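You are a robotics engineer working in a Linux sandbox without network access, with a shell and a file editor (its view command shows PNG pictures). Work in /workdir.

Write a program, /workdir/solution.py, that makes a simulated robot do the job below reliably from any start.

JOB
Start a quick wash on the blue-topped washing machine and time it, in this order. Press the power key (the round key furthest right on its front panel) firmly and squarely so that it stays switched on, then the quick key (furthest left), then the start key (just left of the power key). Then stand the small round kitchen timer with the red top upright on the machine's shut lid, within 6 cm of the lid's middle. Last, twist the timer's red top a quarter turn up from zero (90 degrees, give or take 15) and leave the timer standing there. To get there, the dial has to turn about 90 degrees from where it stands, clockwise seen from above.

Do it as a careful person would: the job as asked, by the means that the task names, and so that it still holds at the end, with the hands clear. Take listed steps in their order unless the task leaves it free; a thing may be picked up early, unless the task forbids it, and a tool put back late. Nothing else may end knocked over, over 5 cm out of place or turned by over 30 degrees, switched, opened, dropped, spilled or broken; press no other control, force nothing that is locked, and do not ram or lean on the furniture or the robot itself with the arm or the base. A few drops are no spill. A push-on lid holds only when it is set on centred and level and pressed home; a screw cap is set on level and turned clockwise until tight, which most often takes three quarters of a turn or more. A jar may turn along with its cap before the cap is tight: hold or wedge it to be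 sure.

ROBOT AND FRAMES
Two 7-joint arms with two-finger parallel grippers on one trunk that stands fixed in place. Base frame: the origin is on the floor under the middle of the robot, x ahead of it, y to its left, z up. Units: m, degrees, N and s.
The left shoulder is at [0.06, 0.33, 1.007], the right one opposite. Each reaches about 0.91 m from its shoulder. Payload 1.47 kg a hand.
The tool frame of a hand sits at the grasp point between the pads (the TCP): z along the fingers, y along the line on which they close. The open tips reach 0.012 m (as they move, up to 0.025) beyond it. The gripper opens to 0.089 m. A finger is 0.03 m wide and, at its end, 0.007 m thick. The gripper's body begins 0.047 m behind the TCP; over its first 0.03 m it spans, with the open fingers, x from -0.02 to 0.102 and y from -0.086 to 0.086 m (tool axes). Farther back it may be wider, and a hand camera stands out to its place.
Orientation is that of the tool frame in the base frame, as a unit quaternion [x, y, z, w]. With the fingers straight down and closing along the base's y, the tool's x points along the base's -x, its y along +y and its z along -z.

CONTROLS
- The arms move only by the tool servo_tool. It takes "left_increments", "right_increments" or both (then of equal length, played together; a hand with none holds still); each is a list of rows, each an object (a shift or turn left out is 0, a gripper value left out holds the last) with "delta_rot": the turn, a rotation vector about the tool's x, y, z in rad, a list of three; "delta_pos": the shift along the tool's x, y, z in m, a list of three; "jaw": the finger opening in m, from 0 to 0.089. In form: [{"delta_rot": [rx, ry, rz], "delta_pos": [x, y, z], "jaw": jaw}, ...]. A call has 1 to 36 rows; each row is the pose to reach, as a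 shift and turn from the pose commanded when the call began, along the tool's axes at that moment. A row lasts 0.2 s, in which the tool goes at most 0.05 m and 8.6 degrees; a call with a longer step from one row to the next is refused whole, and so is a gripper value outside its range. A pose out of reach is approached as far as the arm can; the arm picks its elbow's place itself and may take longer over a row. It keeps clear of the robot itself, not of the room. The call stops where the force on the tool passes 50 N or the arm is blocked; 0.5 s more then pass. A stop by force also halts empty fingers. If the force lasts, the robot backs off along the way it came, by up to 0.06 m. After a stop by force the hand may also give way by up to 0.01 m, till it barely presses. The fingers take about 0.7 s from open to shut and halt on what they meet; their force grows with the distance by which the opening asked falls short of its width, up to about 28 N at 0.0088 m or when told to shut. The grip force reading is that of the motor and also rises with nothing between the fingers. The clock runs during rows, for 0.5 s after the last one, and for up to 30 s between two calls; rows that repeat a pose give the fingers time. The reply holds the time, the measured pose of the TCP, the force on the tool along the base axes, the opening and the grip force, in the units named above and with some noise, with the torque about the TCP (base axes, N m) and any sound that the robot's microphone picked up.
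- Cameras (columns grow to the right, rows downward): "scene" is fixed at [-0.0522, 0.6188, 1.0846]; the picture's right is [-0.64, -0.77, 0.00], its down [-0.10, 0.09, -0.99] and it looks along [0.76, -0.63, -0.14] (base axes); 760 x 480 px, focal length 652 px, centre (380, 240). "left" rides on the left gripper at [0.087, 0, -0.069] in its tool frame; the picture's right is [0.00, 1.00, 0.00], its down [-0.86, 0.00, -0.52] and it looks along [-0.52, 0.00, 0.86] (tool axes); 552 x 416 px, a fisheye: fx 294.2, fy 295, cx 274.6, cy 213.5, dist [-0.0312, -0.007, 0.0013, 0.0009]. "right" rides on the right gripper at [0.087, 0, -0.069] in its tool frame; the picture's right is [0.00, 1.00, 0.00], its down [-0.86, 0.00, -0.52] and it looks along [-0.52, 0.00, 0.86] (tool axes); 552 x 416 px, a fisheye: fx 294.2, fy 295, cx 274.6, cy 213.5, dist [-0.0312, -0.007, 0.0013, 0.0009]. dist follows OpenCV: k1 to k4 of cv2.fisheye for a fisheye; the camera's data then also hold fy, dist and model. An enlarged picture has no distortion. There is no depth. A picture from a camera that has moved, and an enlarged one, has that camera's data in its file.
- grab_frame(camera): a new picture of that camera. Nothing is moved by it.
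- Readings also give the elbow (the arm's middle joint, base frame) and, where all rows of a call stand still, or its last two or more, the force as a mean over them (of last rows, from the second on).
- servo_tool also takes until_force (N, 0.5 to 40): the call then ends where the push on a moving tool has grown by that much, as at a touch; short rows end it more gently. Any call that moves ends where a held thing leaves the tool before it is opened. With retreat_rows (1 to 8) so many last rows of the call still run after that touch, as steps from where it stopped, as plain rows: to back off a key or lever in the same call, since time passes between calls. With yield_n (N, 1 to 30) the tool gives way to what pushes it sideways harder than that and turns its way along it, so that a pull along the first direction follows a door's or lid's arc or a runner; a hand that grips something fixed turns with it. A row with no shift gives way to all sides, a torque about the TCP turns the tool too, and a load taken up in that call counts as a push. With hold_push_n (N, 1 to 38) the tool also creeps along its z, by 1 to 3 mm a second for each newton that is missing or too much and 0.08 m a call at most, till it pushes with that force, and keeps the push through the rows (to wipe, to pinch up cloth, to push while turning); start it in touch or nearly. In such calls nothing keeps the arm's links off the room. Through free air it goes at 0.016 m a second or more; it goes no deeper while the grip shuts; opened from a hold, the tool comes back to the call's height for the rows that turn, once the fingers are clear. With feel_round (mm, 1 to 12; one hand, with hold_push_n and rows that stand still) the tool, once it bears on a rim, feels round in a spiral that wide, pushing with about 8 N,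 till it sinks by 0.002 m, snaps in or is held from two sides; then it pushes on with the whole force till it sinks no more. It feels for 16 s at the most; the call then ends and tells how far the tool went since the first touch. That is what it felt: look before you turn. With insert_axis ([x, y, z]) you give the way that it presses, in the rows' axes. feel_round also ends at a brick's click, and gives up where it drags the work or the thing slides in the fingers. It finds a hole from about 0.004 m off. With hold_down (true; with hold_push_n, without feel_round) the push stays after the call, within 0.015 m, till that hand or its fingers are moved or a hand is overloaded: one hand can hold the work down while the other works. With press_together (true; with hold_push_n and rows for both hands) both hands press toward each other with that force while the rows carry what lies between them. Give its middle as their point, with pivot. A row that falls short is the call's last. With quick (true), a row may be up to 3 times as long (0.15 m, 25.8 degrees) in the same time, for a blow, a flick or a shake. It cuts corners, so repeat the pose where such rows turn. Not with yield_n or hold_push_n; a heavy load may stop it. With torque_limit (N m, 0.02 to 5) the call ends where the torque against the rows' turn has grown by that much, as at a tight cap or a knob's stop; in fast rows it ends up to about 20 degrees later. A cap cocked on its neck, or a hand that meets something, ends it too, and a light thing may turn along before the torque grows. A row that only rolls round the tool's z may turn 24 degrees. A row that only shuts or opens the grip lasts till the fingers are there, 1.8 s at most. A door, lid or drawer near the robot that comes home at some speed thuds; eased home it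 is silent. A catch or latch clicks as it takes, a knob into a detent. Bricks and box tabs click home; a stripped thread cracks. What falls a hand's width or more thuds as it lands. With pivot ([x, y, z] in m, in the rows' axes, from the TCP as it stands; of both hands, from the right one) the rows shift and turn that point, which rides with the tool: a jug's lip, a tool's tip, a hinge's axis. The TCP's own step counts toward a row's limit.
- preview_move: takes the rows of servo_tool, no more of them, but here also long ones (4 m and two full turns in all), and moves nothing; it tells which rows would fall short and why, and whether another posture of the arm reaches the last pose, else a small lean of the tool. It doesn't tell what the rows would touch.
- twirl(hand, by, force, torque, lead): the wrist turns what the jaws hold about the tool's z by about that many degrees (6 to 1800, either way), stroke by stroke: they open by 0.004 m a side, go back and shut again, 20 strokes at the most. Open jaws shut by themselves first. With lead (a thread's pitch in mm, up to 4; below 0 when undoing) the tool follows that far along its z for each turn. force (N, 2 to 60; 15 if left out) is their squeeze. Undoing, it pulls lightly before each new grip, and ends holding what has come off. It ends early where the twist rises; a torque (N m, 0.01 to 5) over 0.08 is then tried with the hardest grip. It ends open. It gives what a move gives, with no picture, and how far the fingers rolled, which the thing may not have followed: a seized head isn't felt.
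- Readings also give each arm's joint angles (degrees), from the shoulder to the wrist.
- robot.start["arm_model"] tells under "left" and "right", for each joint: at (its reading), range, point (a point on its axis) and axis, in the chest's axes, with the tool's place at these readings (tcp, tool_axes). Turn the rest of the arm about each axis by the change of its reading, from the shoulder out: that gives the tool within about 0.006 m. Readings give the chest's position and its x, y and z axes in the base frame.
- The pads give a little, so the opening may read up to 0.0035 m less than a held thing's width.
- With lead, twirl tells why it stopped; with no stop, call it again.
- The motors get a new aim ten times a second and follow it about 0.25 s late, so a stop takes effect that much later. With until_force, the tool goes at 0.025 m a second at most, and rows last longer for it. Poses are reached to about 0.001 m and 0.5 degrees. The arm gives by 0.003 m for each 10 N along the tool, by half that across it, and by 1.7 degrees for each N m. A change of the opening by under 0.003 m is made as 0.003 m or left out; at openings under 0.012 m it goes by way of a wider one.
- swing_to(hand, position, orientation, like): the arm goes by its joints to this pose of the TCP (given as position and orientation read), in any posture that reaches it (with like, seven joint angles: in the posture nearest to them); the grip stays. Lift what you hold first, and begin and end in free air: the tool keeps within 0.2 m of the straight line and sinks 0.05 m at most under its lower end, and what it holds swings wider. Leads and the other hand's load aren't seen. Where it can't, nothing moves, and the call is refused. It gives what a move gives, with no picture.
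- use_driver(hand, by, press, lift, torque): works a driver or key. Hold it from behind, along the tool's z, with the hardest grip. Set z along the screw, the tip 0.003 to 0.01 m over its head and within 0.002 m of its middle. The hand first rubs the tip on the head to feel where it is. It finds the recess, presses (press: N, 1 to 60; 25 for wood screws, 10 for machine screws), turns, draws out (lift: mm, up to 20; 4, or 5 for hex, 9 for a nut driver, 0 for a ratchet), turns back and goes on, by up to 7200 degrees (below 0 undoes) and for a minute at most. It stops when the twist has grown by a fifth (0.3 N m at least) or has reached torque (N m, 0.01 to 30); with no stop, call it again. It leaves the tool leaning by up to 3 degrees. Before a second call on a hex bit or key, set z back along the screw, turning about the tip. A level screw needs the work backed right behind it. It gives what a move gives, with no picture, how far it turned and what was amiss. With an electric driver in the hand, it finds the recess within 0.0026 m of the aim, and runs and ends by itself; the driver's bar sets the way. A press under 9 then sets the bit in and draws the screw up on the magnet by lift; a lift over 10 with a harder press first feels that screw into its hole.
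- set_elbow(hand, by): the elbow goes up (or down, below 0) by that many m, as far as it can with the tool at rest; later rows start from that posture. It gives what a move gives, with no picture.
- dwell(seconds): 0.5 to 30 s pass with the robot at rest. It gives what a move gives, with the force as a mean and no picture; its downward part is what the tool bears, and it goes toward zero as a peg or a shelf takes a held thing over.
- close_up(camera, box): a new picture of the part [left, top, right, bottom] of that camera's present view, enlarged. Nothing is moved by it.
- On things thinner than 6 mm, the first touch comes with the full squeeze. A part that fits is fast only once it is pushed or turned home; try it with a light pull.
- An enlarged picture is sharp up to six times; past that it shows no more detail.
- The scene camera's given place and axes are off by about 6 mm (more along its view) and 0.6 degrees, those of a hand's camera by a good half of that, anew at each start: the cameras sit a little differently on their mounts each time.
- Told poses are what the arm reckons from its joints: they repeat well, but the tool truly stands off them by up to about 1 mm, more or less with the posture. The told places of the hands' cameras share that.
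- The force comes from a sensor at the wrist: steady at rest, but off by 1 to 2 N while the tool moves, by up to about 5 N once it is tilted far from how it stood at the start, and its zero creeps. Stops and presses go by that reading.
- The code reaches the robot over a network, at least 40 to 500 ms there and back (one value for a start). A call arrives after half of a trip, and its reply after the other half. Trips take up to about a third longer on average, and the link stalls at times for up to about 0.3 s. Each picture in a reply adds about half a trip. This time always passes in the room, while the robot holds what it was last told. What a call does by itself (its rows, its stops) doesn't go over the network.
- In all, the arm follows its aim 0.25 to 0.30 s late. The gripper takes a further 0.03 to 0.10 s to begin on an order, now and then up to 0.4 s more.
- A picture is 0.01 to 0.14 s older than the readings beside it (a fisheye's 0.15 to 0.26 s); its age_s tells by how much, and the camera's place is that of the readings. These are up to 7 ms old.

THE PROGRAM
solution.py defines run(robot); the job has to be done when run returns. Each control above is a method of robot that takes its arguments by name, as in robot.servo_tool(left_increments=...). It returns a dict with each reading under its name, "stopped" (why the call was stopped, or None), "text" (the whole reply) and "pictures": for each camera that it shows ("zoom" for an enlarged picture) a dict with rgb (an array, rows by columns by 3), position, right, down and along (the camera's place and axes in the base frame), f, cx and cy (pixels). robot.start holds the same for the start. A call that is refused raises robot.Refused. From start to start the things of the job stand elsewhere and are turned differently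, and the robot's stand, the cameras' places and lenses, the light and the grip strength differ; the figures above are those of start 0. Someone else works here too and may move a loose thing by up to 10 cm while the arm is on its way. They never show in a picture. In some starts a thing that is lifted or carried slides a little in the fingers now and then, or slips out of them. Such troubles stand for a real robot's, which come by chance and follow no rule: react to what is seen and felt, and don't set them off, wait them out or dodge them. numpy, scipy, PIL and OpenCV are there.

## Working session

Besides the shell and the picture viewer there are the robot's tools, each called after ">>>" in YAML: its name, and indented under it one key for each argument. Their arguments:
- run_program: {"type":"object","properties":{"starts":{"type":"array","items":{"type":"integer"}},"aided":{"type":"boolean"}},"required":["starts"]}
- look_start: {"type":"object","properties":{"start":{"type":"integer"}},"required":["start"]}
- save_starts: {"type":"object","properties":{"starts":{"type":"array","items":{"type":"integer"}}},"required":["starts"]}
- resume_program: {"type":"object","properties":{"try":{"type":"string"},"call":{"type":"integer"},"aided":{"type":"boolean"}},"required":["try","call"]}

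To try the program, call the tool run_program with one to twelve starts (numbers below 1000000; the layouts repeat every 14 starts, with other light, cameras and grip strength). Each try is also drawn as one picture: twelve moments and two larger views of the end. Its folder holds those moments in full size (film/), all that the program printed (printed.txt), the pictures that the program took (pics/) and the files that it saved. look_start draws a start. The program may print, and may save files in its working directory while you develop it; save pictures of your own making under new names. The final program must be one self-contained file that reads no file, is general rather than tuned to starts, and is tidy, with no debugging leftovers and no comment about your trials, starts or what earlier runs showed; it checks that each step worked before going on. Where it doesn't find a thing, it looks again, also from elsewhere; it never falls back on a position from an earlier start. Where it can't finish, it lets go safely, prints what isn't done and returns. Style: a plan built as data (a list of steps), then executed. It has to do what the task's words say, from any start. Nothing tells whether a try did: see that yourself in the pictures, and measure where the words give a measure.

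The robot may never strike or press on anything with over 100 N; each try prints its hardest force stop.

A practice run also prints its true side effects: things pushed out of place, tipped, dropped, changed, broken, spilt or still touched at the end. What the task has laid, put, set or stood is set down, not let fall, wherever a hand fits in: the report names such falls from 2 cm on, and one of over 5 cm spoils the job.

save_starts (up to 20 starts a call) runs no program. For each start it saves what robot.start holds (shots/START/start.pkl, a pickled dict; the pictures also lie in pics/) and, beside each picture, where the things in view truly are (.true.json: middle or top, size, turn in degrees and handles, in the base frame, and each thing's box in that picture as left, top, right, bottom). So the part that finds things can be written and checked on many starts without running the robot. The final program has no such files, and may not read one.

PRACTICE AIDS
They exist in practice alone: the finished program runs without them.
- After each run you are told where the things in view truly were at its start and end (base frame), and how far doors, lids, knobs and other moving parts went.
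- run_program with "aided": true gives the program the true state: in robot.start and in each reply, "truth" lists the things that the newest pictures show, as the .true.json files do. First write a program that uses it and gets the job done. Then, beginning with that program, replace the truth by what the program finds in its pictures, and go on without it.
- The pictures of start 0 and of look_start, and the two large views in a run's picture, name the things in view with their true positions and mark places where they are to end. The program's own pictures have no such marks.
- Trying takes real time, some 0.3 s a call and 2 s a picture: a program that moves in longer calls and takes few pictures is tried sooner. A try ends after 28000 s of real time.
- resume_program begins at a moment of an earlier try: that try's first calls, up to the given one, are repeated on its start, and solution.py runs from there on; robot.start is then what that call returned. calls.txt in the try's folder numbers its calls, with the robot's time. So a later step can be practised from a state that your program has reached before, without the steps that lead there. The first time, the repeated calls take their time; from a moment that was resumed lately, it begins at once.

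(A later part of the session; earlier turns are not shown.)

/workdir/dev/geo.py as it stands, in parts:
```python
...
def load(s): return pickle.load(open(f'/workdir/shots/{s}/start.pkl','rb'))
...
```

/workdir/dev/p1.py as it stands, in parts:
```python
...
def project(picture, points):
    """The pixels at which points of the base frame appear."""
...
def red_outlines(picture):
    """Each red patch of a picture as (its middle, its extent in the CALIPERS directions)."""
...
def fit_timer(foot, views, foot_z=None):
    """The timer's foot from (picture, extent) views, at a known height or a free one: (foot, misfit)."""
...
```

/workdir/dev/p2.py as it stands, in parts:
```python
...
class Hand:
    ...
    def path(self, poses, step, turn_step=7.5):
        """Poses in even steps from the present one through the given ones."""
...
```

```bash
cd /workdir; head -90 runs/009_start0/printed.txt | cut -c1-250; ls runs/009_start0/pics | tr '\n' ' ' | head -c 2500
```

```text
 search_washer((pic,pic,pic)) -> ((0.732,-0.083,6.750),0.453) 
 sight_timer -> S([0.7261, 0.2696, 0.8502],0.20) TRUE [0.725, 0.269, 0.853] ptr 95.0 tilt 0 dial 0.0 err [ 1.1  0.6 -2.8]
done: find the washer
  #6 t6.8 l n22   at[0.3755, 0.2952, 1.153] F[0.2, -0.1, 0.0] T0.0 w0.0888/0.0 q[25, -29, -12, 113, -6, 96, -23] 
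  #7 t8.9 l n7   at[0.3805, 0.3297, 1.1475] F[0.2, 0.1, 0.2] T-0.01 w0.0888/0.1 q[15, -29, -10, 114, -5, 95, 6] 
  #8 t13.9 r n22   at[0.3735, -0.3064, 1.1556] F[0.1, 0.0, 0.3] T0.0 w0.0888/0.1 q[27, -30, -15, 112, -7, 97, -17] 
  #9 t15.8 r n6   at[0.38, -0.3308, 1.147] F[-0.1, 0.0, 0.1] T0.01 w0.0888/0.1 q[20, -29, -14, 114, -7, 95, 7] 
  #10 t18.7 r n11   at[0.501, -0.1103, 1.0135] F[0.1, 0.0, 0.3] T0.01 w0.0888/0.1 q[28, 3, -1, 106, 0, 72, 20] 
 fit_washer ((0.723,-0.074,7.500),0.755)
 fit_washer ((0.723,-0.068,7.500),0.857)
 locate_key -> [0.538, -0.244, 0.867] [[-4.2, 7.4, 0.0]]
  #13 t20.7 r n1 0.0  at[0.5008, -0.1105, 1.0136] F[0.1, -0.1, 0.2] T0.01 w0.0/23.0 q[28, 3, -1, 106, 0, 72, 20] 
  #14 t23.2 r n9   at[0.5379, -0.244, 0.9065] F[-0.1, 0.0, 0.3] T0.0 w0.0/22.6 q[18, 7, -8, 120, 1, 54, 2] 
  #15 t27.7 r n19  [('until_', 12)] at[0.5374, -0.2438, 0.938] F[0.2, -0.1, -0.1] T0.01 w0.0/22.5 q[18, 5, -8, 116, 1, 59, 2] ['a touch in row 15; it went on from row 18', 'heard: click']
  #16 t29.0 r n3   at[0.538, -0.2437, 0.9619] F[0.1, 0.0, 0.2] T0.0 w0.0/23.2 q[18, 4, -8, 114, 0, 63, 2] 
 push_key(,[0.538, -0.244, 0.867],12) -> True 
  #17 t31.0 r n7   at[0.4926, -0.1035, 1.0145] F[0.0, -0.1, 0.1] T0.01 w0.0/21.9 q[27, 2, 1, 106, 0, 72, 20] 
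 fit_washer ((0.723,-0.072,7.250),0.748)
 is_lit(arr(38, 110)) -> True 
done: press the power key
  #20 t32.8 r n3   at[0.4914, -0.1017, 1.0146] F[0.0, -0.1, -0.1] T0.0 w0.0/22.5 q[27, 2, 1, 107, 0, 71, 21] 
 fit_washer ((0.723,-0.073,7.500),0.705)
 fit_washer ((0.724,-0.076,7.500),0.875)
 locate_key -> [0.5, 0.045, 0.867] [[-2.8, -1.7, 0.0]]
  #23 t34.2 r n1 0.0  at[0.4914, -0.1018, 1.0146] F[0.1, -0.2, -0.2] T0.0 w0.0/22.3 q[27, 2, 1, 107, 0, 71, 21] 
  #24 t36.6 r n9   at[0.5002, 0.0449, 0.9058] F[0.1, -0.1, 0.2] T0.0 w0.0/23.2 q[35, 24, 7, 96, -3, 60, 36] 
  #25 t41.2 r n18  [('until_', 12)] at[0.5007, 0.0457, 0.9388] F[0.0, -0.1, 0.2] T0.0 w0.0/22.4 q[35, 22, 7, 92, -3, 65, 35] ['a touch in row 14; it went on from row 17', 'heard: click']
  #26 t42.7 r n3   at[0.5002, 0.0449, 0.9605] F[0.1, -0.1, -0.1] T0.0 w0.0/22.7 q[34, 22, 7, 90, -3, 69, 34] 
 push_key(,[0.5, 0.045, 0.867],12) -> True 
  #27 t44.8 r n7   at[0.4903, -0.1037, 1.0146] F[-0.1, 0.1, 0.3] T0.01 w0.0/23.0 q[25, 2, 3, 107, 0, 72, 20] 
 fit_washer ((0.723,-0.072,7.250),0.761)
 is_lit(arr(38, 110)) -> True 
done: press the quick key
  #30 t46.6 r n3   at[0.4913, -0.1009, 1.0147] F[-0.1, 0.0, 0.1] T0.0 w0.0/23.2 q[25, 2, 3, 107, 0, 71, 21] 
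 fit_washer ((0.723,-0.074,7.250),0.714)
 fit_washer ((0.723,-0.068,7.250),0.826)
 locate_key -> [0.526, -0.159, 0.867] [[-4.7, 7.0, 0.0]]
  #33 t48.0 r n1 0.0  at[0.4914, -0.101, 1.0147] F[-0.1, 0.1, 0.1] T0.0 w0.0/22.7 q[25, 2, 3, 107, 0, 71, 21] 
  #34 t50.1 r n7   at[0.5264, -0.1597, 0.9063] F[0.2, 0.0, 0.3] T0.01 w0.0/22.9 q[21, 9, -1, 116, 0, 55, 12] 
  #35 t54.5 r n19  [('until_', 12)] at[0.5267, -0.159, 0.9384] F[0.1, -0.1, -0.2] T0.0 w0.0/22.1 q[21, 7, 0, 114, 0, 60, 13] ['a touch in row 14; it went on from row 18', 'heard: click']
  #36 t55.8 r n3   at[0.526, -0.1592, 0.9608] F[0.2, -0.1, 0.0] T0.0 w0.0/22.8 q[20, 5, 0, 112, 0, 63, 13] 
 push_key(,[0.526, -0.159, 0.867],12) -> True 
  #37 t57.5 r n5   at[0.4914, -0.1026, 1.0156] F[0.2, -0.1, 0.0] T0.0 w0.0/22.4 q[24, 2, 3, 107, 0, 71, 21] 
 fit_washer ((0.723,-0.072,7.250),0.757)
 is_lit(arr(38, 110)) -> True 
done: press the start key
  #40 t60.8 r n11   at[0.3808, -0.3312, 1.1468] F[0.1, -0.1, 0.1] T0.0 w0.0/22.5 q[14, -28, -10, 114, -4, 94, 5] 
  #42 t63.8 l n11   at[0.6445, 0.2773, 0.995] F[0.1, 0.2, 0.4] T-0.02 w0.0888/0.1 q[17, 2, -11, 125, 1, 18, 0] 
  #43 t65.2 l n1 0.085  at[0.6445, 0.2771, 0.995] F[0.0, 0.2, 0.5] T-0.02 w0.0848/0.0 q[17, 2, -11, 125, 1, 18, 0] 
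 sight_timer -> S([0.7258, 0.2697, 0.8504],0.14) TRUE [0.725, 0.269, 0.853] ptr 95.0 tilt 0 dial 0.0 err [ 0.8  0.7 -2.6]
 find_rims(pic,[0.726, 0.27, 0.85],(0.723,-0.072,7.250)) -> (([0.72, 0.402, 0.912],0.065)) 
 plan_carry(,S([0.7258, 0.2697, 0.8504],0.14),()) -> (([0.726, 0.27, 0.892],44.833,35.000),([0.727, -0.071, 0.922],-31.010,35.000)) 
  #50 t69.0 l n9   at[0.6937, 0.2372, 0.9583] F[-0.1, 0.1, 0.1] T-0.02 w0.0848/0.0 q[32, 23, -18, 98, -32, 47, 80] 
 sight_timer -> S([0.7248, 0.27, 0.8516],0.15) TRUE [0.725, 0.269, 0.853] ptr 95.0 tilt 0 dial 0.0 err [-0.2  1.  -1.4]
  #53 t70.8 l n3   at[0.6922, 0.237, 0.9592] F[0.3, 0.1, 0.2] T0.01 w0.0848/0.0 q[32, 23, -19, 98, -33, 47, 81] 
  #54 t75.0 l n18  [('until_', 4)] at[0.7243, 0.2705, 0.8934] F[0.1, 0.1, 0.4] T-0.01 w0.0848/0.1 q[28, 32, -20, 96, -32, 38, 81] 
 sight_timer -> S([0.7248, 0.2702, 0.8488],0.46) TRUE [0.725, 0.269, 0.853] ptr 95.0 tilt 0 dial 0.0 err [-0.2  1.2 -4.2]
 straddle_timer(,([0.726, 0.27, 0.892],44.833,35.000)) -> True 
  #57 t77.3 l n1 0.0  at[0.7249, 0.2708, 0.8939] F[-0.6, -0.4, 0.6] T0.02 w0.0616/27.5 q[28, 32, -20, 96, -32, 38, 81] 
  #58 t79.2 l n6   at[0.7247, 0.2708, 0.9371] F[0.3, 0.2, -1.6] T0.0 w0.0616/28.1 q[28, 29, -19, 94, -30, 43, 77] 
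  #59 t83.8 l n20   at[0.7273, -0.0709, 0.9393] F[0.1, 0.3, -1.3] T-0.03 w0.0616/27.7 q[18, 43, 17, 76, -20, 28, 11] 
  #60 t87.1 l n34  [('until_', 3)] at[0.7273, -0.0719, 0.921] F[0.8, -0.1, 0.4] T-0.04 w0.0616/28.3 q[19, 45, 16, 76, -21, 26, 12] ["stopped in row 13 (left hand): the force on the tool changed by as much as was asked; the commanded pose now lies on 
  #61 t88.2 l n1 0.085  at[0.7273, -0.0719, 0.921] F[0.4, 0.3, 0.3] T-0.04 w0.0852/0.1 q[19, 45, 16, 76, -21, 26, 12] 
  #62 t89.8 l n5   at[0.6825, -0.0446, 0.9952] F[0.1, 0.0, 0.2] T0.0 w0.0852/0.0 q[15, 29, 20, 89, -18, 29, 11] 
  #63 t93.9 l n17   at[0.3791, 0.3297, 1.1472] F[0.2, 0.1, 0.2] T-0.01 w0.0852/0.0 q[-4, -28, 3, 114, 1, 95, -1] 
  #65 t97.5 r n14   at[0.6518, -0.1002, 0.9949] F[0.2, -0.1, -0.1] T0.02 w0.0/22.5 q[21, 11, 0, 114, -1, 20, 0] 
  #66 t99.0 r n1 0.085  at[0.6511, -0.1008, 0.9942] F[0.1, -0.1, 0.0] T0.02 w0.0852/0.0 q[21, 10, 0, 114, 0, 20, 0] 
 sight_timer -> None TRUE [0.727, -0.072, 0.88] ptr 19.0 tilt 0 dial 0.1
 sight_timer -> S([0.7413, -0.0853, 0.88],0.47) TRUE [0.727, -0.072, 0.88] ptr 19.0 tilt 0 dial 0.1 err [ 14.3 -13.3   0. ]
  #72 t101.5 r n3   at[0.665, -0.1129, 0.9945] F[0.1, -0.1, -0.1] T0.02 w0.0852/0.1 q[20, 12, 0, 112, 1, 21, -1] 
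  #73 t102.4 r n1 0.085  at[0.665, -0.1129, 0.9947] F[0.3, -0.1, 0.0] T0.03 w0.0852/0.1 q[20, 12, 0, 112, 1, 21, -1] 
 sight_timer -> None TRUE [0.727, -0.072, 0.88] ptr 19.0 tilt 0 dial 0.1
 sight_timer -> S([0.7411, -0.0852, 0.88],0.49) TRUE [0.727, -0.072, 0.88] ptr 19.0 tilt 0 dial 0.1 err [ 14.1 -13.2   0. ]
  #79 t104.8 r n3   at[0.664, -0.1129, 0.9955] F[0.0, -0.1, 0.1] T0.01 w0.0852/0.1 q[20, 12, -1, 112, 0, 21, 0] 
  #80 t105.7 r n1 0.085  at[0.664, -0.1129, 0.9956] F[0.1, -0.2, 0.1] T0.02 w0.0852/0.1 q[20, 12, -1, 112, 0, 21, 0] 
 sight_timer -> None TRUE [0.727, -0.072, 0.88] ptr 19.0 tilt 0 dial 0.1
 sight_timer -> S([0.7411, -0.0852, 0.88],0.47) TRUE [0.727, -0.072, 0.88] ptr 19.0 tilt 0 dial 0.1 err [ 14.1 -13.2   0. ]
  #86 t108.1 r n3   at[0.6639, -0.1129, 0.9945] F[0.1, -0.4, 0.1] T0.04 w0.0852/0.0 q[20, 12, 0, 113, 1, 20, -1] 
  #87 t109.0 r n1 0.085  at[0.6639, -0.1129, 0.9946] F[0.1, -0.4, 0.1] T0.04 w0.0852/0.1 q[20, 12, 0, 113, 1, 20, -1] 
 sight_timer -> None TRUE [0.727, -0.072, 0.88] ptr 19.0 tilt 0 dial 0.1
 sight_timer -> S([0.7412, -0.0853, 0.88],0.46) TRUE [0.727, -0.072, 0.88] ptr 19.0 tilt 0 dial 0.1 err [ 14.2 -13.3   0. ]
  #93 t111.4 r n3   at[0.6648, -0.1124, 0.9954] F[0.1, -0.3, 0.0] T0.03 w0.0852/0.0 q[20, 12, -1, 112, 0, 21, 0] 
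  #94 t112.2 r n1 0.085  at[0.6647, -0.1124, 0.9954] F[0.1, -0.3, 0.0] T0.03 w0.0852/0.0 q[20, 12, -1, 112, 0, 21, 0] 
 sight_timer -> None TRUE [0.727, -0.072, 0.88] ptr 19.0 tilt 0 dial 0.1
 sight_timer -> S([0.7412, -0.0852, 0.88],0.45) TRUE [0.727, -0.072, 0.88] ptr 19.0 tilt 0 dial 0.1 err [ 14.2 -13.2   0. ]
  #100 t114.7 r n3   at[0.6638, -0.1129, 0.9945] F[0.3, -0.2, -0.1] T0.04 w0.0852/0.0 q[20, 12, -1, 113, 0, 20, 0] 
  #101 t115.6 r n1 0.085  at[0.6638, -0.1129, 0.9944] F[0.3, -0.3, -0.1] T0.04 w0.0852/0.0 q[20, 12, -1, 113, 0, 20, 0] 
 sight_timer -> None TRUE [0.727, -0.072, 0.88] ptr 19.0 tilt 0 dial 0.1
 sight_timer -> S([0.741, -0.0852, 0.88],0.54) TRUE [0.727, -0.072, 0.88] ptr 19.0 tilt 0 dial 0.1 err [ 14.  -13.2   0. ]
  #106 t117.8 r n3   at[0.664, -0.1131, 0.9956] F[0.1, 0.0, 0.1] T0.0 w0.0852/0.0 q[20, 12, -1, 112, 0, 21, 0] 
000_left.json 000_left.png 000_right.json 000_right.png 000_scene.json 000_scene.png 001_left.json 001_left.png 002_right.json 002_right.png 003_scene.json 003_scene.png 004_left.json 004_left.png 005_zoom.json 005_zoom.png 013_right.json 013_right.png 014_zoom.json 014_zoom.png 022_right.json 022_right.png 023_zoom.json 023_zoom.png 026_right.json 026_right.png 027_zoom.json 027_zoom.png 034_right.json 034_right.png 035_zoom.json 035_zoom.png 038_right.json 038_right.png 039_zoom.json 039_zoom.png 046_right.json 046_right.png 047_zoom.json 047_zoom.png 053_left.json 053_left.png 054_zoom.json 054_zoom.png 055_left.json 055_left.png 061_left.json 061_left.png 062_zoom.json 062_zoom.png 066_left.json 066_left.png 067_zoom.json 067_zoom.png 081_right.json 081_right.png 082_zoom.json 082_zoom.png 083_scene.json 083_scene.png 084_zoom.json 084_zoom.png 088_right.json 088_right.png 089_zoom.json 089_zoom.png 090_scene.json 090_scene.png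 091_zoom.json 091_zoom.png 095_right.json 095_right.png 096_zoom.json 096_zoom.png 097_scene.json 097_scene.png 098_zoom.json 098_zoom.png 102_right.json 102_right.png 103_zoom.json 103_zoom.png 104_scene.json 104_scene.png 105_zoom.json 105_zoom.png 109_right.json 109_right.png 110_zoom.json 110_zoom.png 111_scene.json 111_scene.png 112_zoom.json 112_zoom.png 116_right.json 116_right.png 117_scene.json 117_scene.png 118_zoom.json 118_zoom.png 122_right.json 122_right.png 123_zoom.json 123_zoom.png 124_scene.json 124_scene.png 125_zoom.json 125_zoom.png 129_right.json 129_right.png 130_zoom.json 130_zoom.png 131_scene.json 131_scene.png 132_zoom.json 132_zoom.png 136_right.json 136_right.png 137_zoom.json 137_zoom.png 138_scene.json 138_scene.png 139_zoom.json 139_zoom.png 143_right.json 143_right.png 144_scene.json 144_scene.png 145_zoom.json 145_zoom.png 
```

```bash
cd /workdir; cat dev/mont.py; P=runs/009_start0/pics; cat $P/082_zoom.json; python3 dev/mont.py dev/a.png 3 $P/013_right.png $P/014_zoom.png $P/054_zoom.png $P/081_right.png $P/082_zoom.png $P/084_zoom.png
```

```text
import sys
from PIL import Image, ImageDraw
out=sys.argv[1]; n=int(sys.argv[2]); fs=sys.argv[3:]
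ims=[Image.open(f).convert('RGB') for f in fs]
w=max(i.width for i in ims);h=max(i.height for i in ims)
M=Image.new('RGB',(w*n,h*((len(ims)+n-1)//n)))
for k,i in enumerate(ims):
    ImageDraw.Draw(i).text((3,3),fs[k][-28:],fill=(255,255,0)); M.paste(i,(w*(k%n),h*(k//n)))
M.save(out)
{"position": [0.6798, -0.0891, 1.1008], "right": [0.3599, -0.933, 0.0042], "down": [-0.9307, -0.3593, -0.0687], "along": [0.0655, 0.0208, -0.9976], "f": 683.3, "cx": 289.7, "cy": 428.9, "age_s": 0.19}
```

View /workdir/dev/a.png

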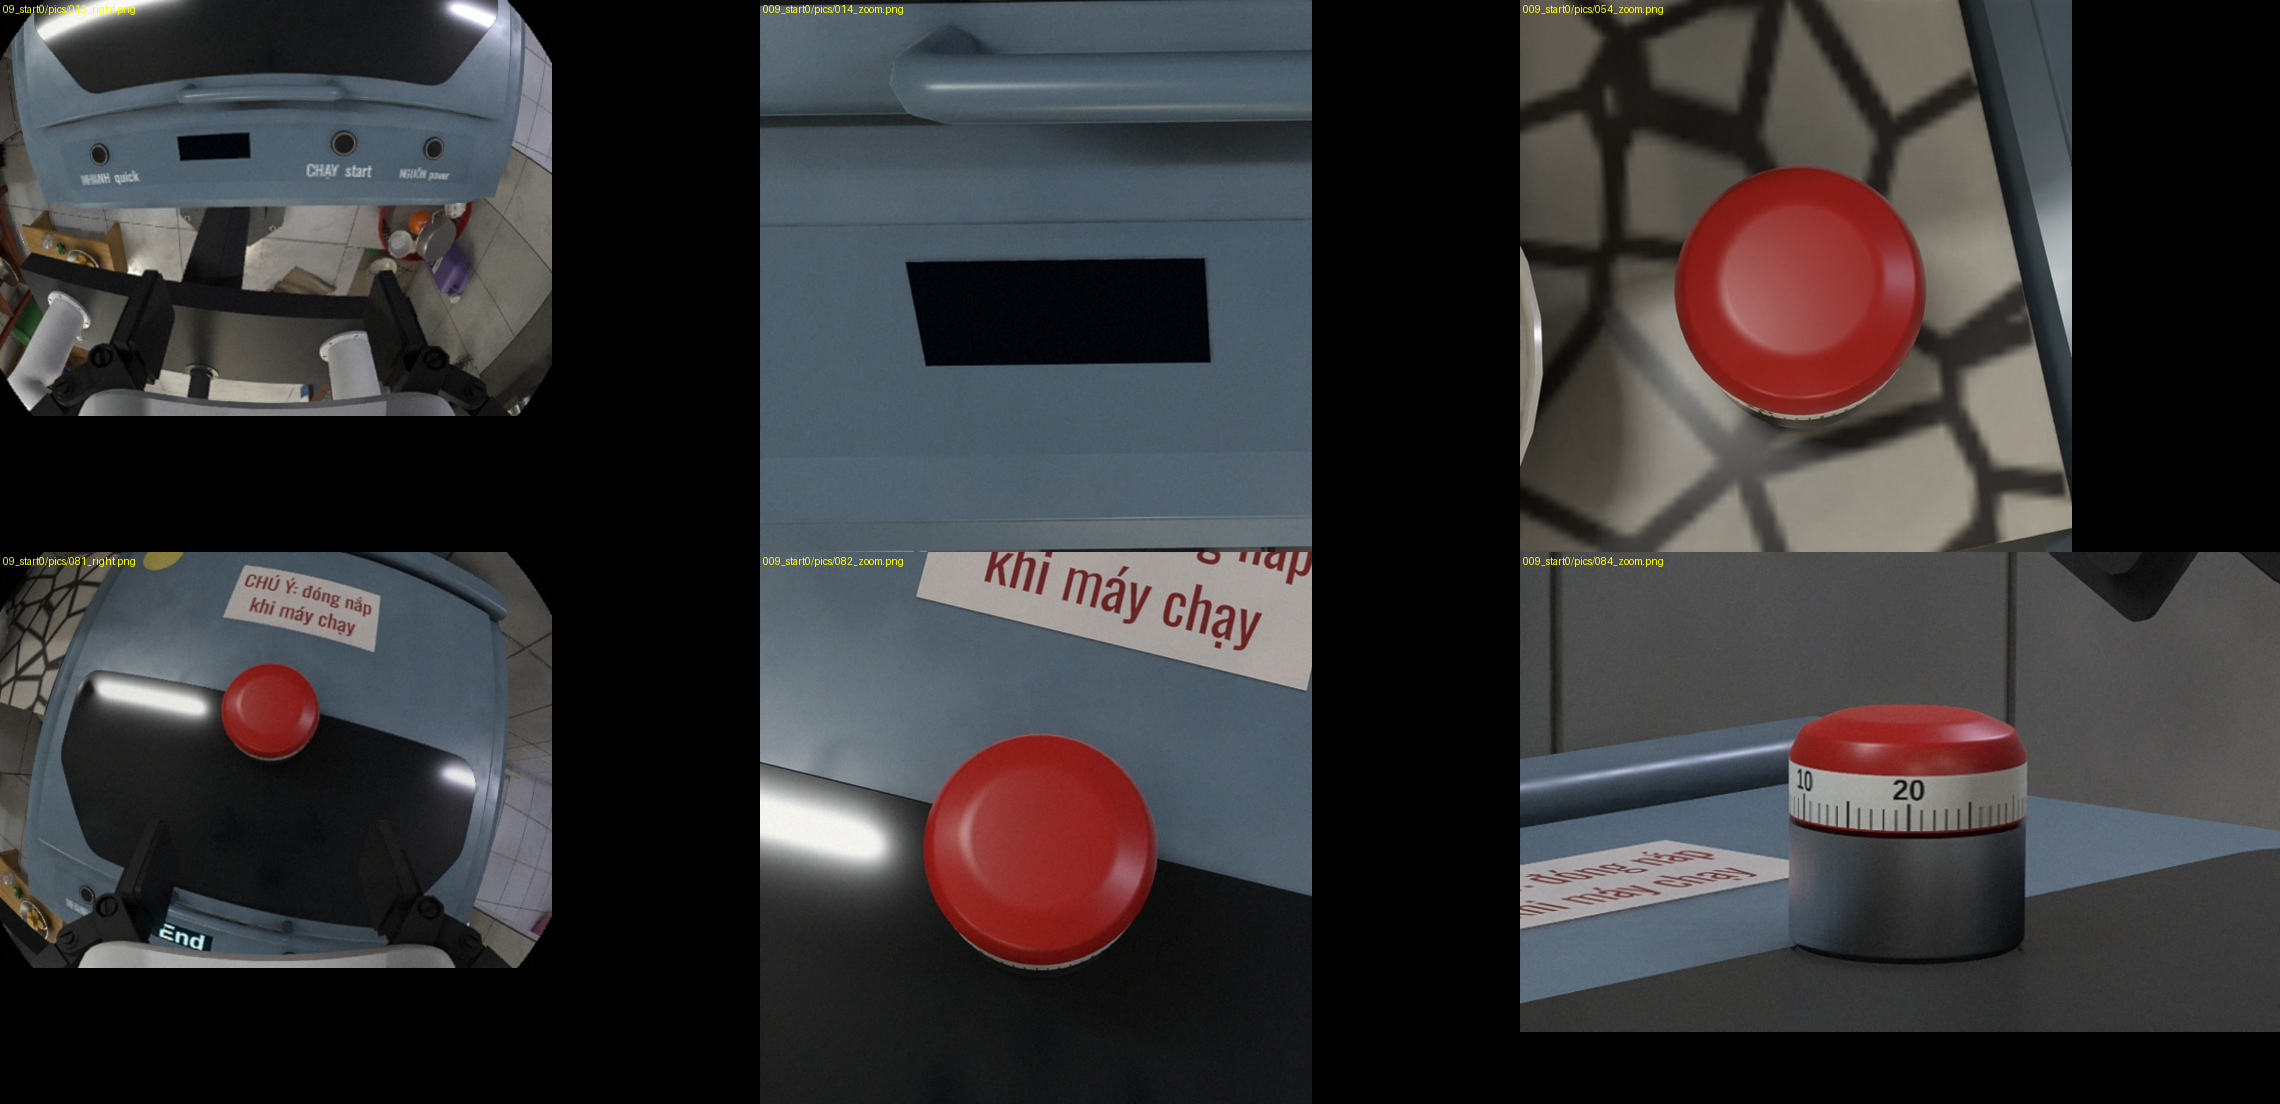

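```bash
cd /workdir; cat > dev/ld.py <<'E'
import json, glob, numpy as np, cv2, os
def pic(path):
    d=json.load(open(path[:-4]+'.json'))
    for k in ('position','right','down','along'): d[k]=np.array(d[k])
    d['rgb']=cv2.imread(path)[...,::-1].copy(); return d
def pics(run,pat='*'): return sorted(glob.glob(f'/workdir/runs/{run}/pics/*_{pat}.png'))
E
cat > dev/t3.py <<'E'
import sys; sys.path.insert(0,'/workdir/dev')
import numpy as np, p1 as S, ld, os
for run,t,lo in (('009_start0',[.727,-.072,.88],80),('009_start1',[.502,-.533,.88],70)):
    t=np.array(t); n=0
    for f in ld.pics(run):
        if int(os.path.basename(f)[:3])<lo: continue
        p=ld.pic(f); n+=1
        if n>(8 if lo==80 else 44): break
        o=[S.fit_timer(t,[(p,e)]) for m,e in S.red_outlines(p) if np.linalg.norm(S.project(p,t+[0,0,.054])-m)<60]
        print(run,os.path.basename(f),np.round((p['position']-t)*1000),np.round(p['along'],2),[(np.round((a-t)*1000,1).tolist(),round(b*1000,2)) for a,b in o])
E
python3 dev/t3.py; grep -n "locate_key\|fit_washer" runs/009_start1/printed.txt
```

```text
009_start0 081_right.png [-47. -17. 221.] [ 0.07  0.02 -1.  ] [([-4.1, 1.9, -6.2], 0.7)]
009_start0 082_zoom.png [-47. -17. 221.] [ 0.07  0.02 -1.  ] [([-3.8, 1.7, -8.0], 0.38)]
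009_start0 083_scene.png [-779.  691.  205.] [ 0.76 -0.63 -0.14] [([37.5, -33.2, -3.1], 0.42)]
009_start0 084_zoom.png [-779.  691.  205.] [ 0.76 -0.63 -0.14] [([7.2, -7.0, 1.5], 0.31)]
009_start0 088_right.png [-33. -30. 221.] [ 0.06  0.02 -1.  ] [([-4.2, 2.2, -6.5], 0.47)]
009_start0 089_zoom.png [-33. -30. 221.] [ 0.06  0.02 -1.  ] [([-4.1, 2.0, -7.5], 0.31)]
009_start0 090_scene.png [-779.  691.  205.] [ 0.76 -0.63 -0.14] [([34.9, -30.9, -2.5], 0.45)]
009_start0 091_zoom.png [-779.  691.  205.] [ 0.76 -0.63 -0.14] [([6.7, -6.6, 1.6], 0.31)]
009_start1 080_right.png [-46.  22. 222.] [ 0.06 -0.03 -1.  ] [([0.8, 1.9, -4.3], 0.59)]
009_start1 081_zoom.png [-46.  22. 222.] [ 0.06 -0.03 -1.  ] [([0.8, 1.3, -5.6], 0.32)]
009_start1 085_right.png [-125.   58.  221.] [ 0.06 -0.03 -1.  ] [([896.7, -382.9, -1886.8], 4.66), ([2.7, 0.7, -7.2], 0.24)]
009_start1 086_zoom.png [-125.   58.  221.] [ 0.06 -0.03 -1.  ] [([1.9, 0.5, -6.5], 0.2)]
009_start1 089_right.png [ 54. 126. 221.] [ 0.06 -0.03 -1.  ] [([0.8, 0.8, -7.1], 0.44)]
009_start1 090_zoom.png [ 54. 126. 221.] [ 0.06 -0.03 -1.  ] [([0.7, 0.3, -7.2], 0.19)]
009_start1 094_right.png [ -58. -120.  221.] [ 0.06 -0.03 -1.  ] [([0.7, 1.2, -4.0], 0.38)]
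009_start1 095_zoom.png [ -58. -120.  221.] [ 0.06 -0.03 -1.  ] [([1.0, 1.6, -6.3], 0.3)]
009_start1 098_right.png [121. -52. 221.] [ 0.06 -0.03 -1.  ] [([-36.3, 18.3, -100.5], 10.46)]
009_start1 102_right.png [128.  39. 222.] [ 0.06 -0.03 -1.  ] [([-79.8, -2.7, -139.4], 5.2)]
009_start1 105_right.png [  56. -118.  221.] [ 0.06 -0.03 -1.  ] [([-44.5, 62.6, -126.4], 6.73)]
009_start1 109_right.png [101.  90. 223.] [ 0.06 -0.03 -1.  ] [([0.9, 1.5, -5.3], 1.99)]
009_start1 112_right.png [  -1. -131.  222.] [ 0.06 -0.03 -1.  ] [([2.4, 2.8, -5.7], 3.07)]
009_start1 116_right.png [-49. 130. 220.] [ 0.06 -0.03 -1.  ] [([1.9, 0.5, -6.8], 0.33)]
009_start1 117_zoom.png [-49. 130. 220.] [ 0.06 -0.03 -1.  ] [([1.5, 0.3, -6.7], 0.28)]
009_start1 120_right.png [-128.  -44.  220.] [ 0.06 -0.03 -1.  ] [([3.2, 2.1, -7.6], 0.34)]
009_start1 121_zoom.png [-128.  -44.  221.] [ 0.06 -0.03 -1.  ] [([2.3, 1.5, -7.2], 0.13)]
009_start1 125_right.png [ 28. -80. 207.] [-0.17  0.49 -0.85] [([1.1, 3.6, -2.4], 0.51)]
009_start1 126_zoom.png [ 27. -80. 207.] [-0.17  0.49 -0.85] [([0.5, 4.1, -4.1], 0.39)]
009_start1 129_right.png [ 30. -78. 128.] [-0.17  0.48 -0.86] [([0.4, 4.5, -4.3], 0.3)]
009_start1 135_right.png [-45.  24. 221.] [ 0.06 -0.03 -1.  ] [([1.0, 2.0, -4.3], 0.48)]
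009_start1 136_zoom.png [-45.  24. 221.] [ 0.06 -0.03 -1.  ] [([1.0, 1.6, -5.5], 0.35)]
009_start1 139_right.png [-125.   59.  221.] [ 0.06 -0.03 -1.  ] [([3.0, 0.6, -7.4], 0.28)]
009_start1 140_zoom.png [-124.   59.  221.] [ 0.06 -0.03 -1.  ] [([2.0, 0.6, -6.8], 0.2)]
009_start1 144_right.png [ 55. 127. 222.] [ 0.06 -0.03 -1.  ] [([1.0, 0.9, -6.7], 0.34)]
009_start1 145_zoom.png [ 55. 127. 222.] [ 0.06 -0.03 -1.  ] [([0.8, 0.4, -7.1], 0.22)]
009_start1 148_right.png [ -57. -120.  221.] [ 0.07 -0.02 -1.  ] [([0.9, 1.0, -3.9], 0.31)]
009_start1 149_zoom.png [ -57. -120.  221.] [ 0.07 -0.02 -1.  ] [([1.2, 1.5, -6.4], 0.31)]
009_start1 153_right.png [120. -51. 222.] [ 0.07 -0.03 -1.  ] [([-33.3, 16.2, -95.3], 10.28)]
009_start1 156_right.png [128.  40. 221.] [ 0.06 -0.03 -1.  ] [([-83.5, -3.6, -143.7], 5.55)]
009_start1 159_right.png [  57. -119.  221.] [ 0.06 -0.03 -1.  ] [([-46.4, 64.9, -130.8], 6.67)]
009_start1 163_right.png [100.  91. 221.] [ 0.06 -0.03 -1.  ] [([1.1, 1.5, -5.9], 1.26)]
009_start1 166_right.png [   0. -132.  221.] [ 0.07 -0.02 -1.  ] [([2.4, 3.1, -6.1], 3.58)]
009_start1 170_right.png [-51. 130. 219.] [ 0.07 -0.04 -1.  ] [([2.0, 0.1, -6.8], 0.42)]
009_start1 171_zoom.png [-51. 130. 219.] [ 0.07 -0.04 -1.  ] [([1.5, 0.2, -6.7], 0.28)]
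009_start1 174_right.png [-127.  -44.  221.] [ 0.06 -0.03 -1.  ] [([3.1, 2.2, -7.7], 0.24)]
009_start1 175_zoom.png [-127.  -44.  221.] [ 0.06 -0.03 -1.  ] [([2.2, 1.7, -7.2], 0.14)]
009_start1 178_right.png [ 28. -79. 207.] [-0.17  0.49 -0.85] [([1.3, 3.6, -2.7], 0.47)]
009_start1 179_zoom.png [ 27. -79. 207.] [-0.17  0.49 -0.85] [([0.7, 3.9, -4.0], 0.36)]
009_start1 183_right.png [ 29. -79. 128.] [-0.16  0.49 -0.86] [([0.4, 4.3, -4.3], 0.24)]
009_start1 189_right.png [-45.  25. 221.] [ 0.06 -0.03 -1.  ] [([1.1, 1.7, -4.7], 0.57)]
009_start1 190_zoom.png [-45.  25. 221.] [ 0.06 -0.03 -1.  ] [([0.9, 1.3, -5.5], 0.35)]
009_start1 193_right.png [-124.   58.  222.] [ 0.06 -0.03 -1.  ] [([2.8, 1.1, -7.2], 0.26)]
009_start1 194_zoom.png [-124.   58.  222.] [ 0.06 -0.03 -1.  ] [([1.8, 0.9, -6.6], 0.21)]
11: fit_washer ((0.497,-0.530,-37.875),0.794)
12: fit_washer ((0.500,-0.527,-37.875),0.840)
13: locate_key -> [0.245, -0.519, 0.867] [[3.3, 5.6, 0.0]]
20: fit_washer ((0.497,-0.530,-37.625),0.762)
24: fit_washer ((0.497,-0.530,-37.625),0.765)
25: fit_washer ((0.494,-0.534,-37.625),0.844)
26: locate_key -> [0.422, -0.289, 0.867] [[-3.1, -2.4, 0.0]]
33: fit_washer ((0.497,-0.530,-37.125),0.729)
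37: fit_washer ((0.497,-0.530,-37.625),0.753)
38: fit_washer ((0.500,-0.529,-37.625),0.844)
39: locate_key -> [0.297, -0.455, 0.867] [[2.7, 3.3, 0.0]]
46: fit_washer ((0.498,-0.529,-37.375),0.763)
```

```bash
cd /workdir; ls runs/009_start1/pics | grep png | tr '\n' ' ' | head -c 1500; echo; sed -n 30,110p runs/009_start1/printed.txt | cut -c1-210
```

```text
000_left.png 000_right.png 000_scene.png 001_left.png 002_right.png 003_scene.png 004_left.png 005_right.png 006_scene.png 007_zoom.png 015_right.png 016_zoom.png 024_right.png 025_zoom.png 028_right.png 029_zoom.png 036_right.png 037_zoom.png 040_right.png 041_zoom.png 048_right.png 049_zoom.png 054_right.png 055_zoom.png 056_right.png 062_right.png 063_zoom.png 067_right.png 068_zoom.png 080_right.png 081_zoom.png 085_right.png 086_zoom.png 089_right.png 090_zoom.png 094_right.png 095_zoom.png 098_right.png 102_right.png 105_right.png 109_right.png 112_right.png 116_right.png 117_zoom.png 120_right.png 121_zoom.png 125_right.png 126_zoom.png 129_right.png 135_right.png 136_zoom.png 139_right.png 140_zoom.png 144_right.png 145_zoom.png 148_right.png 149_zoom.png 153_right.png 156_right.png 159_right.png 163_right.png 166_right.png 170_right.png 171_zoom.png 174_right.png 175_zoom.png 178_right.png 179_zoom.png 183_right.png 189_right.png 190_zoom.png 193_right.png 194_zoom.png 197_right.png 198_zoom.png 202_right.png 203_zoom.png 206_right.png 209_right.png 212_right.png 216_right.png 219_right.png 222_right.png 223_zoom.png 226_right.png 227_zoom.png 231_right.png 232_zoom.png 235_right.png 241_right.png 242_zoom.png 245_right.png 246_zoom.png 249_right.png 250_zoom.png 253_right.png 254_zoom.png 258_right.png 261_right.png 264_right.png 267_right.png 270_right.png 274_right.png 275_zoom.png 278_right.png 279_zoom.png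 282_right.png 283_zoom.png 286_right.png 292_right.png 2
  #28 t45.0 r n3   at[0.422, -0.2892, 0.9605] F[0.2, -0.1, -0.2] T0.0 w0.0/22.3 q[-30, -24, 33, 138, 14, 64, 32] ['head pan, tilt: [-44.6, 43.1]']
 push_key(,[0.422, -0.289, 0.867],12) -> True 
  #29 t47.2 r n7   at[0.3121, -0.3876, 1.0149] F[0.2, 0.2, -0.3] T-0.01 w0.0/22.7 q[-32, -46, 14, 146, 10, 80, 14] ['head pan, tilt: [-44.6, 43.1]']
 fit_washer ((0.497,-0.530,-37.125),0.729)
 is_lit(arr(38, 110)) -> True 
done: press the quick key
  #32 t49.3 r n3   at[0.3115, -0.3888, 1.0147] F[0.0, 0.1, -0.2] T-0.01 w0.0/22.9 q[-32, -47, 14, 146, 10, 80, 13] ['head pan, tilt: [-44.6, 43.1]']
 fit_washer ((0.497,-0.530,-37.625),0.753)
 fit_washer ((0.500,-0.529,-37.625),0.844)
 locate_key -> [0.297, -0.455, 0.867] [[2.7, 3.3, 0.0]]
  #35 t51.1 r n1 0.0  at[0.3115, -0.3888, 1.0148] F[0.2, 0.0, -0.2] T0.0 w0.0/22.8 q[-32, -47, 14, 146, 10, 80, 13] ['head pan, tilt: [-44.6, 43.1]']
  #36 t53.3 r n7   at[0.296, -0.4548, 0.9062] F[0.0, 0.0, 0.1] T-0.01 w0.0/22.6 q[-35, -38, 8, 160, 5, 58, 5] ['head pan, tilt: [-44.6, 43.1]']
  #37 t57.6 r n19  [('until_', 12)] at[0.2961, -0.4547, 0.9397] F[-0.1, 0.2, 0.3] T0.0 w0.0/23.0 q[-35, -41, 7, 156, 5, 65, 5] ['a touch in row 13; it went on from row 18', 'head pan, tilt: [-44.6, 43.1]', 'hea
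  #38 t59.0 r n3   at[0.2967, -0.455, 0.9609] F[0.1, -0.2, -0.4] T-0.01 w0.0/22.9 q[-35, -42, 6, 153, 5, 69, 6] ['head pan, tilt: [-44.6, 43.1]']
 push_key(,[0.297, -0.455, 0.867],12) -> True 
  #39 t60.8 r n5   at[0.313, -0.3872, 1.0147] F[0.2, -0.1, 0.0] T-0.01 w0.0/22.3 q[-30, -46, 13, 146, 9, 80, 15] ['head pan, tilt: [-44.6, 43.1]']
 fit_washer ((0.498,-0.529,-37.375),0.763)
 is_lit(arr(38, 110)) -> True 
done: press the start key
  #43 t65.6 r n15   at[0.7389, -0.361, 0.996] F[0.2, 0.4, -0.2] T-0.05 w0.0/22.6 q[-26, 20, 26, 102, -19, 25, 12] ['head pan, tilt: [-44.6, 43.1]']
  #44 t67.2 r n1 0.085  at[0.7387, -0.361, 0.996] F[0.2, 0.4, -0.2] T-0.05 w0.0848/0.1 q[-26, 20, 26, 102, -19, 25, 12] ['head pan, tilt: [-44.6, 43.1]']
 sight_timer -> S([0.8239, -0.3647, 0.8478],0.32) TRUE [0.824, -0.365, 0.853] ptr 173.0 tilt 0 dial 0.0 err [-0.1  0.3 -5.2]
 find_rims(pic,[0.824, -0.365, 0.848],(0.498,-0.529,-37.375)) -> (([0.828, -0.191, 0.91],0.065)) 
 plan_carry(,S([0.8239, -0.3647, 0.8478],0.32),()) -> (([0.824, -0.365, 0.89],-2.600,35.000),([0.502, -0.532, 0.922],-24.576,35.000)) 
  #51 t70.8 r n4   at[0.7783, -0.3619, 0.9549] F[0.2, 0.4, -0.3] T-0.05 w0.0848/0.1 q[-23, 31, 24, 94, -25, 23, 16] ['head pan, tilt: [-44.6, 43.1]']
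 sight_timer -> S([0.8241, -0.3646, 0.8485],0.20) TRUE [0.824, -0.365, 0.853] ptr 173.0 tilt 0 dial 0.0 err [ 0.1  0.4 -4.5]
  #54 t73.0 r n3   at[0.7787, -0.3625, 0.9559] F[0.3, 0.5, -0.3] T-0.06 w0.0848/0.0 q[-23, 31, 24, 94, -25, 24, 16] ['head pan, tilt: [-44.6, 43.1]']
  #55 t77.2 r n17  [('until_', 4)] at[0.8238, -0.3653, 0.8911] F[0.1, 0.3, 0.0] T-0.04 w0.0848/0.1 q[-17, 45, 19, 82, -28, 22, 18] ['head pan, tilt: [-44.6, 43.1]']
 sight_timer -> S([0.8243, -0.3645, 0.8454],0.72) TRUE [0.824, -0.365, 0.853] ptr 173.0 tilt 0 dial 0.0 err [ 0.3  0.5 -7.6]
 straddle_timer(,([0.824, -0.365, 0.89],-2.600,35.000)) -> True 
  #58 t79.9 r n1 0.0  at[0.8236, -0.3655, 0.8911] F[0.4, 0.3, 0.0] T-0.03 w0.0617/27.5 q[-17, 45, 18, 82, -28, 22, 18] ['head pan, tilt: [-44.6, 43.1]']
  #59 t81.9 r n6   at[0.8238, -0.3652, 0.9377] F[0.1, 0.4, -1.9] T-0.04 w0.0617/28.0 q[-19, 41, 21, 80, -25, 28, 16] ['head pan, tilt: [-44.6, 43.1]']
  #60 t86.8 r n21   at[0.5022, -0.5323, 0.9386] F[0.3, 0.2, -2.0] T-0.03 w0.0617/27.8 q[-34, -10, 10, 149, 8, 6, -6] ['head pan, tilt: [-44.6, 43.1]']
  #61 t90.1 r n33  [('until_', 3)] at[0.5023, -0.5326, 0.9183] F[0.1, 0.6, -0.1] T-0.03 w0.0617/27.9 q[-34, -7, 10, 150, 8, 2, -7] ['head pan, tilt: [-44.6, 43.1]', "stopped in row 12 (right hand): the force on
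  #62 t91.5 r n1 0.085  at[0.5023, -0.5326, 0.9183] F[-0.2, 0.3, -0.3] T-0.02 w0.0851/0.1 q[-34, -7, 10, 150, 8, 2, -6] ['head pan, tilt: [-44.6, 43.1]']
  #63 t93.2 r n5   at[0.4527, -0.5097, 0.9948] F[0.1, -0.1, -0.4] T-0.01 w0.0851/0.0 q[-32, -29, 8, 154, 10, 20, -7] ['head pan, tilt: [-44.6, 43.1]']
  #65 t94.9 r n3   at[0.4275, -0.4986, 0.9951] F[0.2, 0.2, -0.2] T-0.03 w0.0851/0.1 q[-31, -36, 7, 159, 10, 22, -7] ['head pan, tilt: [-44.6, 43.1]']
  #66 t95.9 r n1 0.085  at[0.4277, -0.4987, 0.9952] F[0.3, 0.2, -0.2] T-0.04 w0.0851/0.1 q[-31, -36, 7, 159, 10, 22, -7] ['head pan, tilt: [-44.6, 43.1]']
 sight_timer -> S([0.5005, -0.5305, 0.88],1.58) TRUE [0.502, -0.533, 0.88] ptr 152.0 tilt 0 dial 0.0 err [-1.5  2.5  0. ]
done: stand the timer on the lid
  #70 t98.8 r n5   at[0.349, -0.4614, 0.995] F[0.1, -0.1, -0.4] T0.0 w0.0851/0.0 q[-30, -63, 6, 171, 10, 37, -7] ['head pan, tilt: [-44.6, 43.1]']
 sight_timer -> None TRUE [0.502, -0.533, 0.88] ptr 152.0 tilt 0 dial 0.0
  #74 t102.5 r n8   at[0.5279, -0.3948, 0.9952] F[0.1, -0.2, 0.0] T0.0 w0.0851/0.0 q[-40, -23, 34, 146, 3, 20, 18] ['head pan, tilt: [-44.6, 43.1]']
 sight_timer -> None TRUE [0.502, -0.533, 0.88] ptr 152.0 tilt 0 dial 0.0
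  #78 t106.4 r n10   at[0.415, -0.6408, 0.9952] F[0.0, 0.2, -0.5] T-0.04 w0.0851/0.0 q[-31, -20, -12, 146, 18, 21, -34] ['head pan, tilt: [-44.6, 43.1]']
 sight_timer -> None TRUE [0.502, -0.533, 0.88] ptr 152.0 tilt 0 dial 0.0
  #82 t109.8 r n8   at[0.5947, -0.5724, 0.9941] F[0.1, 0.3, -0.4] T-0.03 w0.0851/0.1 q[-28, 2, 4, 125, -1, 18, 1] ['head pan, tilt: [-44.6, 43.1]']
 sight_timer -> None TRUE [0.502, -0.533, 0.88] ptr 152.0 tilt 0 dial 0.0
  #85 t112.2 r n5   at[0.6014, -0.4817, 0.9956] F[0.0, 0.4, -0.2] T-0.05 w0.0851/0.0 q[-24, -2, 8, 129, -15, 19, 22] ['head pan, tilt: [-44.6, 43.1]']
 sight_timer -> None TRUE [0.502, -0.533, 0.88] ptr 152.0 tilt 0 dial 0.0
  #88 t115.0 r n7   at[0.5298, -0.6391, 0.9942] F[0.0, 0.3, -0.5] T-0.03 w0.0851/0.0 q[-27, -2, -6, 129, 16, 19, -23] ['head pan, tilt: [-44.6, 43.1]']
 sight_timer -> None TRUE [0.502, -0.533, 0.88] ptr 152.0 tilt 0 dial 0.0
  #91 t118.2 r n9   at[0.5747, -0.43, 0.9962] F[-0.1, 0.1, -0.4] T-0.02 w0.0851/0.0 q[-26, -10, 16, 136, -17, 20, 29] ['head pan, tilt: [-44.6, 43.1]']
 sight_timer -> None TRUE [0.502, -0.533, 0.88] ptr 152.0 tilt 0 dial 0.0
  #94 t121.5 r n9   at[0.4729, -0.6522, 0.9954] F[0.4, 0.6, -0.1] T-0.07 w0.0851/0.1 q[-23, -10, -16, 136, 18, 20, -30] ['head pan, tilt: [-44.6, 43.1]']
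 sight_timer -> None TRUE [0.502, -0.533, 0.88] ptr 152.0 tilt 0 dial 0.0
  #97 t124.9 r n10   at[0.4241, -0.3907, 0.9937] F[0.2, 0.1, -0.1] T-0.04 w0.0851/0.0 q[-24, -46, 20, 163, 6, 28, 14] ['head pan, tilt: [-44.6, 43.1]']
 sight_timer -> None TRUE [0.502, -0.533, 0.88] ptr 152.0 tilt 0 dial 0.0
  #101 t128.5 r n8   at[0.345, -0.5645, 0.9942] F[0.2, 0.5, -0.1] T-0.06 w0.0851/0.1 q[-30, -46, -14, 163, 1, 28, -19] ['head pan, tilt: [-44.6, 43.1]']
 sight_timer -> None TRUE [0.502, -0.533, 0.88] ptr 152.0 tilt 0 dial 0.0
 read_dial -> (None,None) TRUE [0.502, -0.533, 0.88] ptr 152.0 tilt 0 dial 0.0
 plan_twist(,93.000) -> (([0.5, -0.531, 0.938],22.014,0.000),([0.5, -0.531, 0.938],-70.986,0.000)) 
  #105 t132.3 r n10   at[0.501, -0.5312, 1.0188] F[0.1, 0.3, -0.2] T0.0 w0.0851/0.0 q[-41, 2, 17, 107, 0, 72, 47] ['head pan, tilt: [-44.6, 43.1]']
 sight_timer -> S([0.5029, -0.5302, 0.88],1.33) TRUE [0.502, -0.533, 0.88] ptr 152.0 tilt 0 dial 0.0 err [0.9 2.8 0. ]
  #108 t134.5 r n3   at[0.5031, -0.5306, 1.0177] F[0.1, 0.3, -0.4] T0.0 w0.0851/0.0 q[-41, 2, 17, 106, 0, 72, 47] ['head pan, tilt: [-44.6, 43.1]']
  #109 t138.7 r n17  [('until_', 4)] at[0.5032, -0.5304, 0.9376] F[0.1, 0.4, -0.4] T0.0 w0.0851/0.0 q[-40, 5, 16, 116, -2, 59, 48] ['head pan, tilt: [-44.6, 43.1]']
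 sight_timer -> None TRUE [0.502, -0.533, 0.88] ptr 152.0 tilt 0 dial 0.0
  #111 t140.6 r n4   at[0.5026, -0.5298, 0.9952] F[0.2, 0.3, -0.1] T0.0 w0.0851/0.0 q[-40, 2, 16, 111, -1, 67, 47] ['head pan, tilt: [-44.6, 43.1]']
 straddle_timer(,([0.5, -0.531, 0.938],-70.986,0.000)) -> False 
 twist_dial(,93.000) -> 0.000 
  #113 t143.7 r n10   at[0.4283, -0.4969, 0.9949] F[0.0, 0.6, -0.2] T-0.05 w0.0851/0.0 q[-27, -36, 3, 159, 3, 22, -2] ['head pan, tilt: [-44.6, 43.1]']
  #114 t144.6 r n1 0.085  at[0.4284, -0.497, 0.995] F[0.1, 0.5, -0.2] T-0.05 w0.0851/0.0 q[-27, -36, 3, 159, 3, 22, -2] ['head pan, tilt: [-44.6, 43.1]']
 sight_timer -> S([0.5006, -0.5303, 0.88],1.53) TRUE [0.502, -0.533, 0.88] ptr 152.0 tilt 0 dial 0.0 err [-1.4  2.7  0. ]
  #118 t147.6 r n5   at[0.3486, -0.4617, 0.9945] F[0.2, 0.2, -0.2] T-0.02 w0.0851/0.0 q[-26, -62, 2, 171, 3, 37, -2] ['head pan, tilt: [-44.6, 43.1]']
 sight_timer -> None TRUE [0.502, -0.533, 0.88] ptr 152.0 tilt 0 dial 0.0
  #122 t151.2 r n8   at[0.5281, -0.3934, 0.9959] F[0.2, 0.6, -0.5] T-0.04 w0.0851/0.2 q[-34, -22, 29, 146, -3, 21, 22] ['head pan, tilt: [-44.6, 43.1]']
 sight_timer -> None TRUE [0.502, -0.533, 0.88] ptr 152.0 tilt 0 dial 0.0
  #126 t155.1 r n10   at[0.4164, -0.6408, 0.9944] F[0.1, 0.4, -0.2] T-0.04 w0.0851/0.1 q[-23, -20, -20, 146, 12, 21, -30] ['head pan, tilt: [-44.6, 43.1]']
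 sight_timer -> None TRUE [0.502, -0.533, 0.88] ptr 152.0 tilt 0 dial 0.0
  #130 t158.6 r n8   at[0.5944, -0.5719, 0.9957] F[0.0, 0.0, -0.3] T-0.02 w0.0851/0.0 q[-19, 2, -5, 125, 0, 18, -1] ['head pan, tilt: [-44.6, 43.1]']
 sight_timer -> None TRUE [0.502, -0.533, 0.88] ptr 152.0 tilt 0 dial 0.0
```

```bash
cd /workdir; P=runs/009_start1/pics; L=$(ls $P/*_right.png | tail -1); python3 dev/mont.py dev/a.png 4 $P/098_right.png $P/102_right.png $P/105_right.png $P/109_right.png $P/112_right.png $P/129_right.png $P/086_zoom.png $L $P/025_zoom.png $P/037_zoom.png $P/049_zoom.png $P/054_right.png
```

```text
(no output)
```

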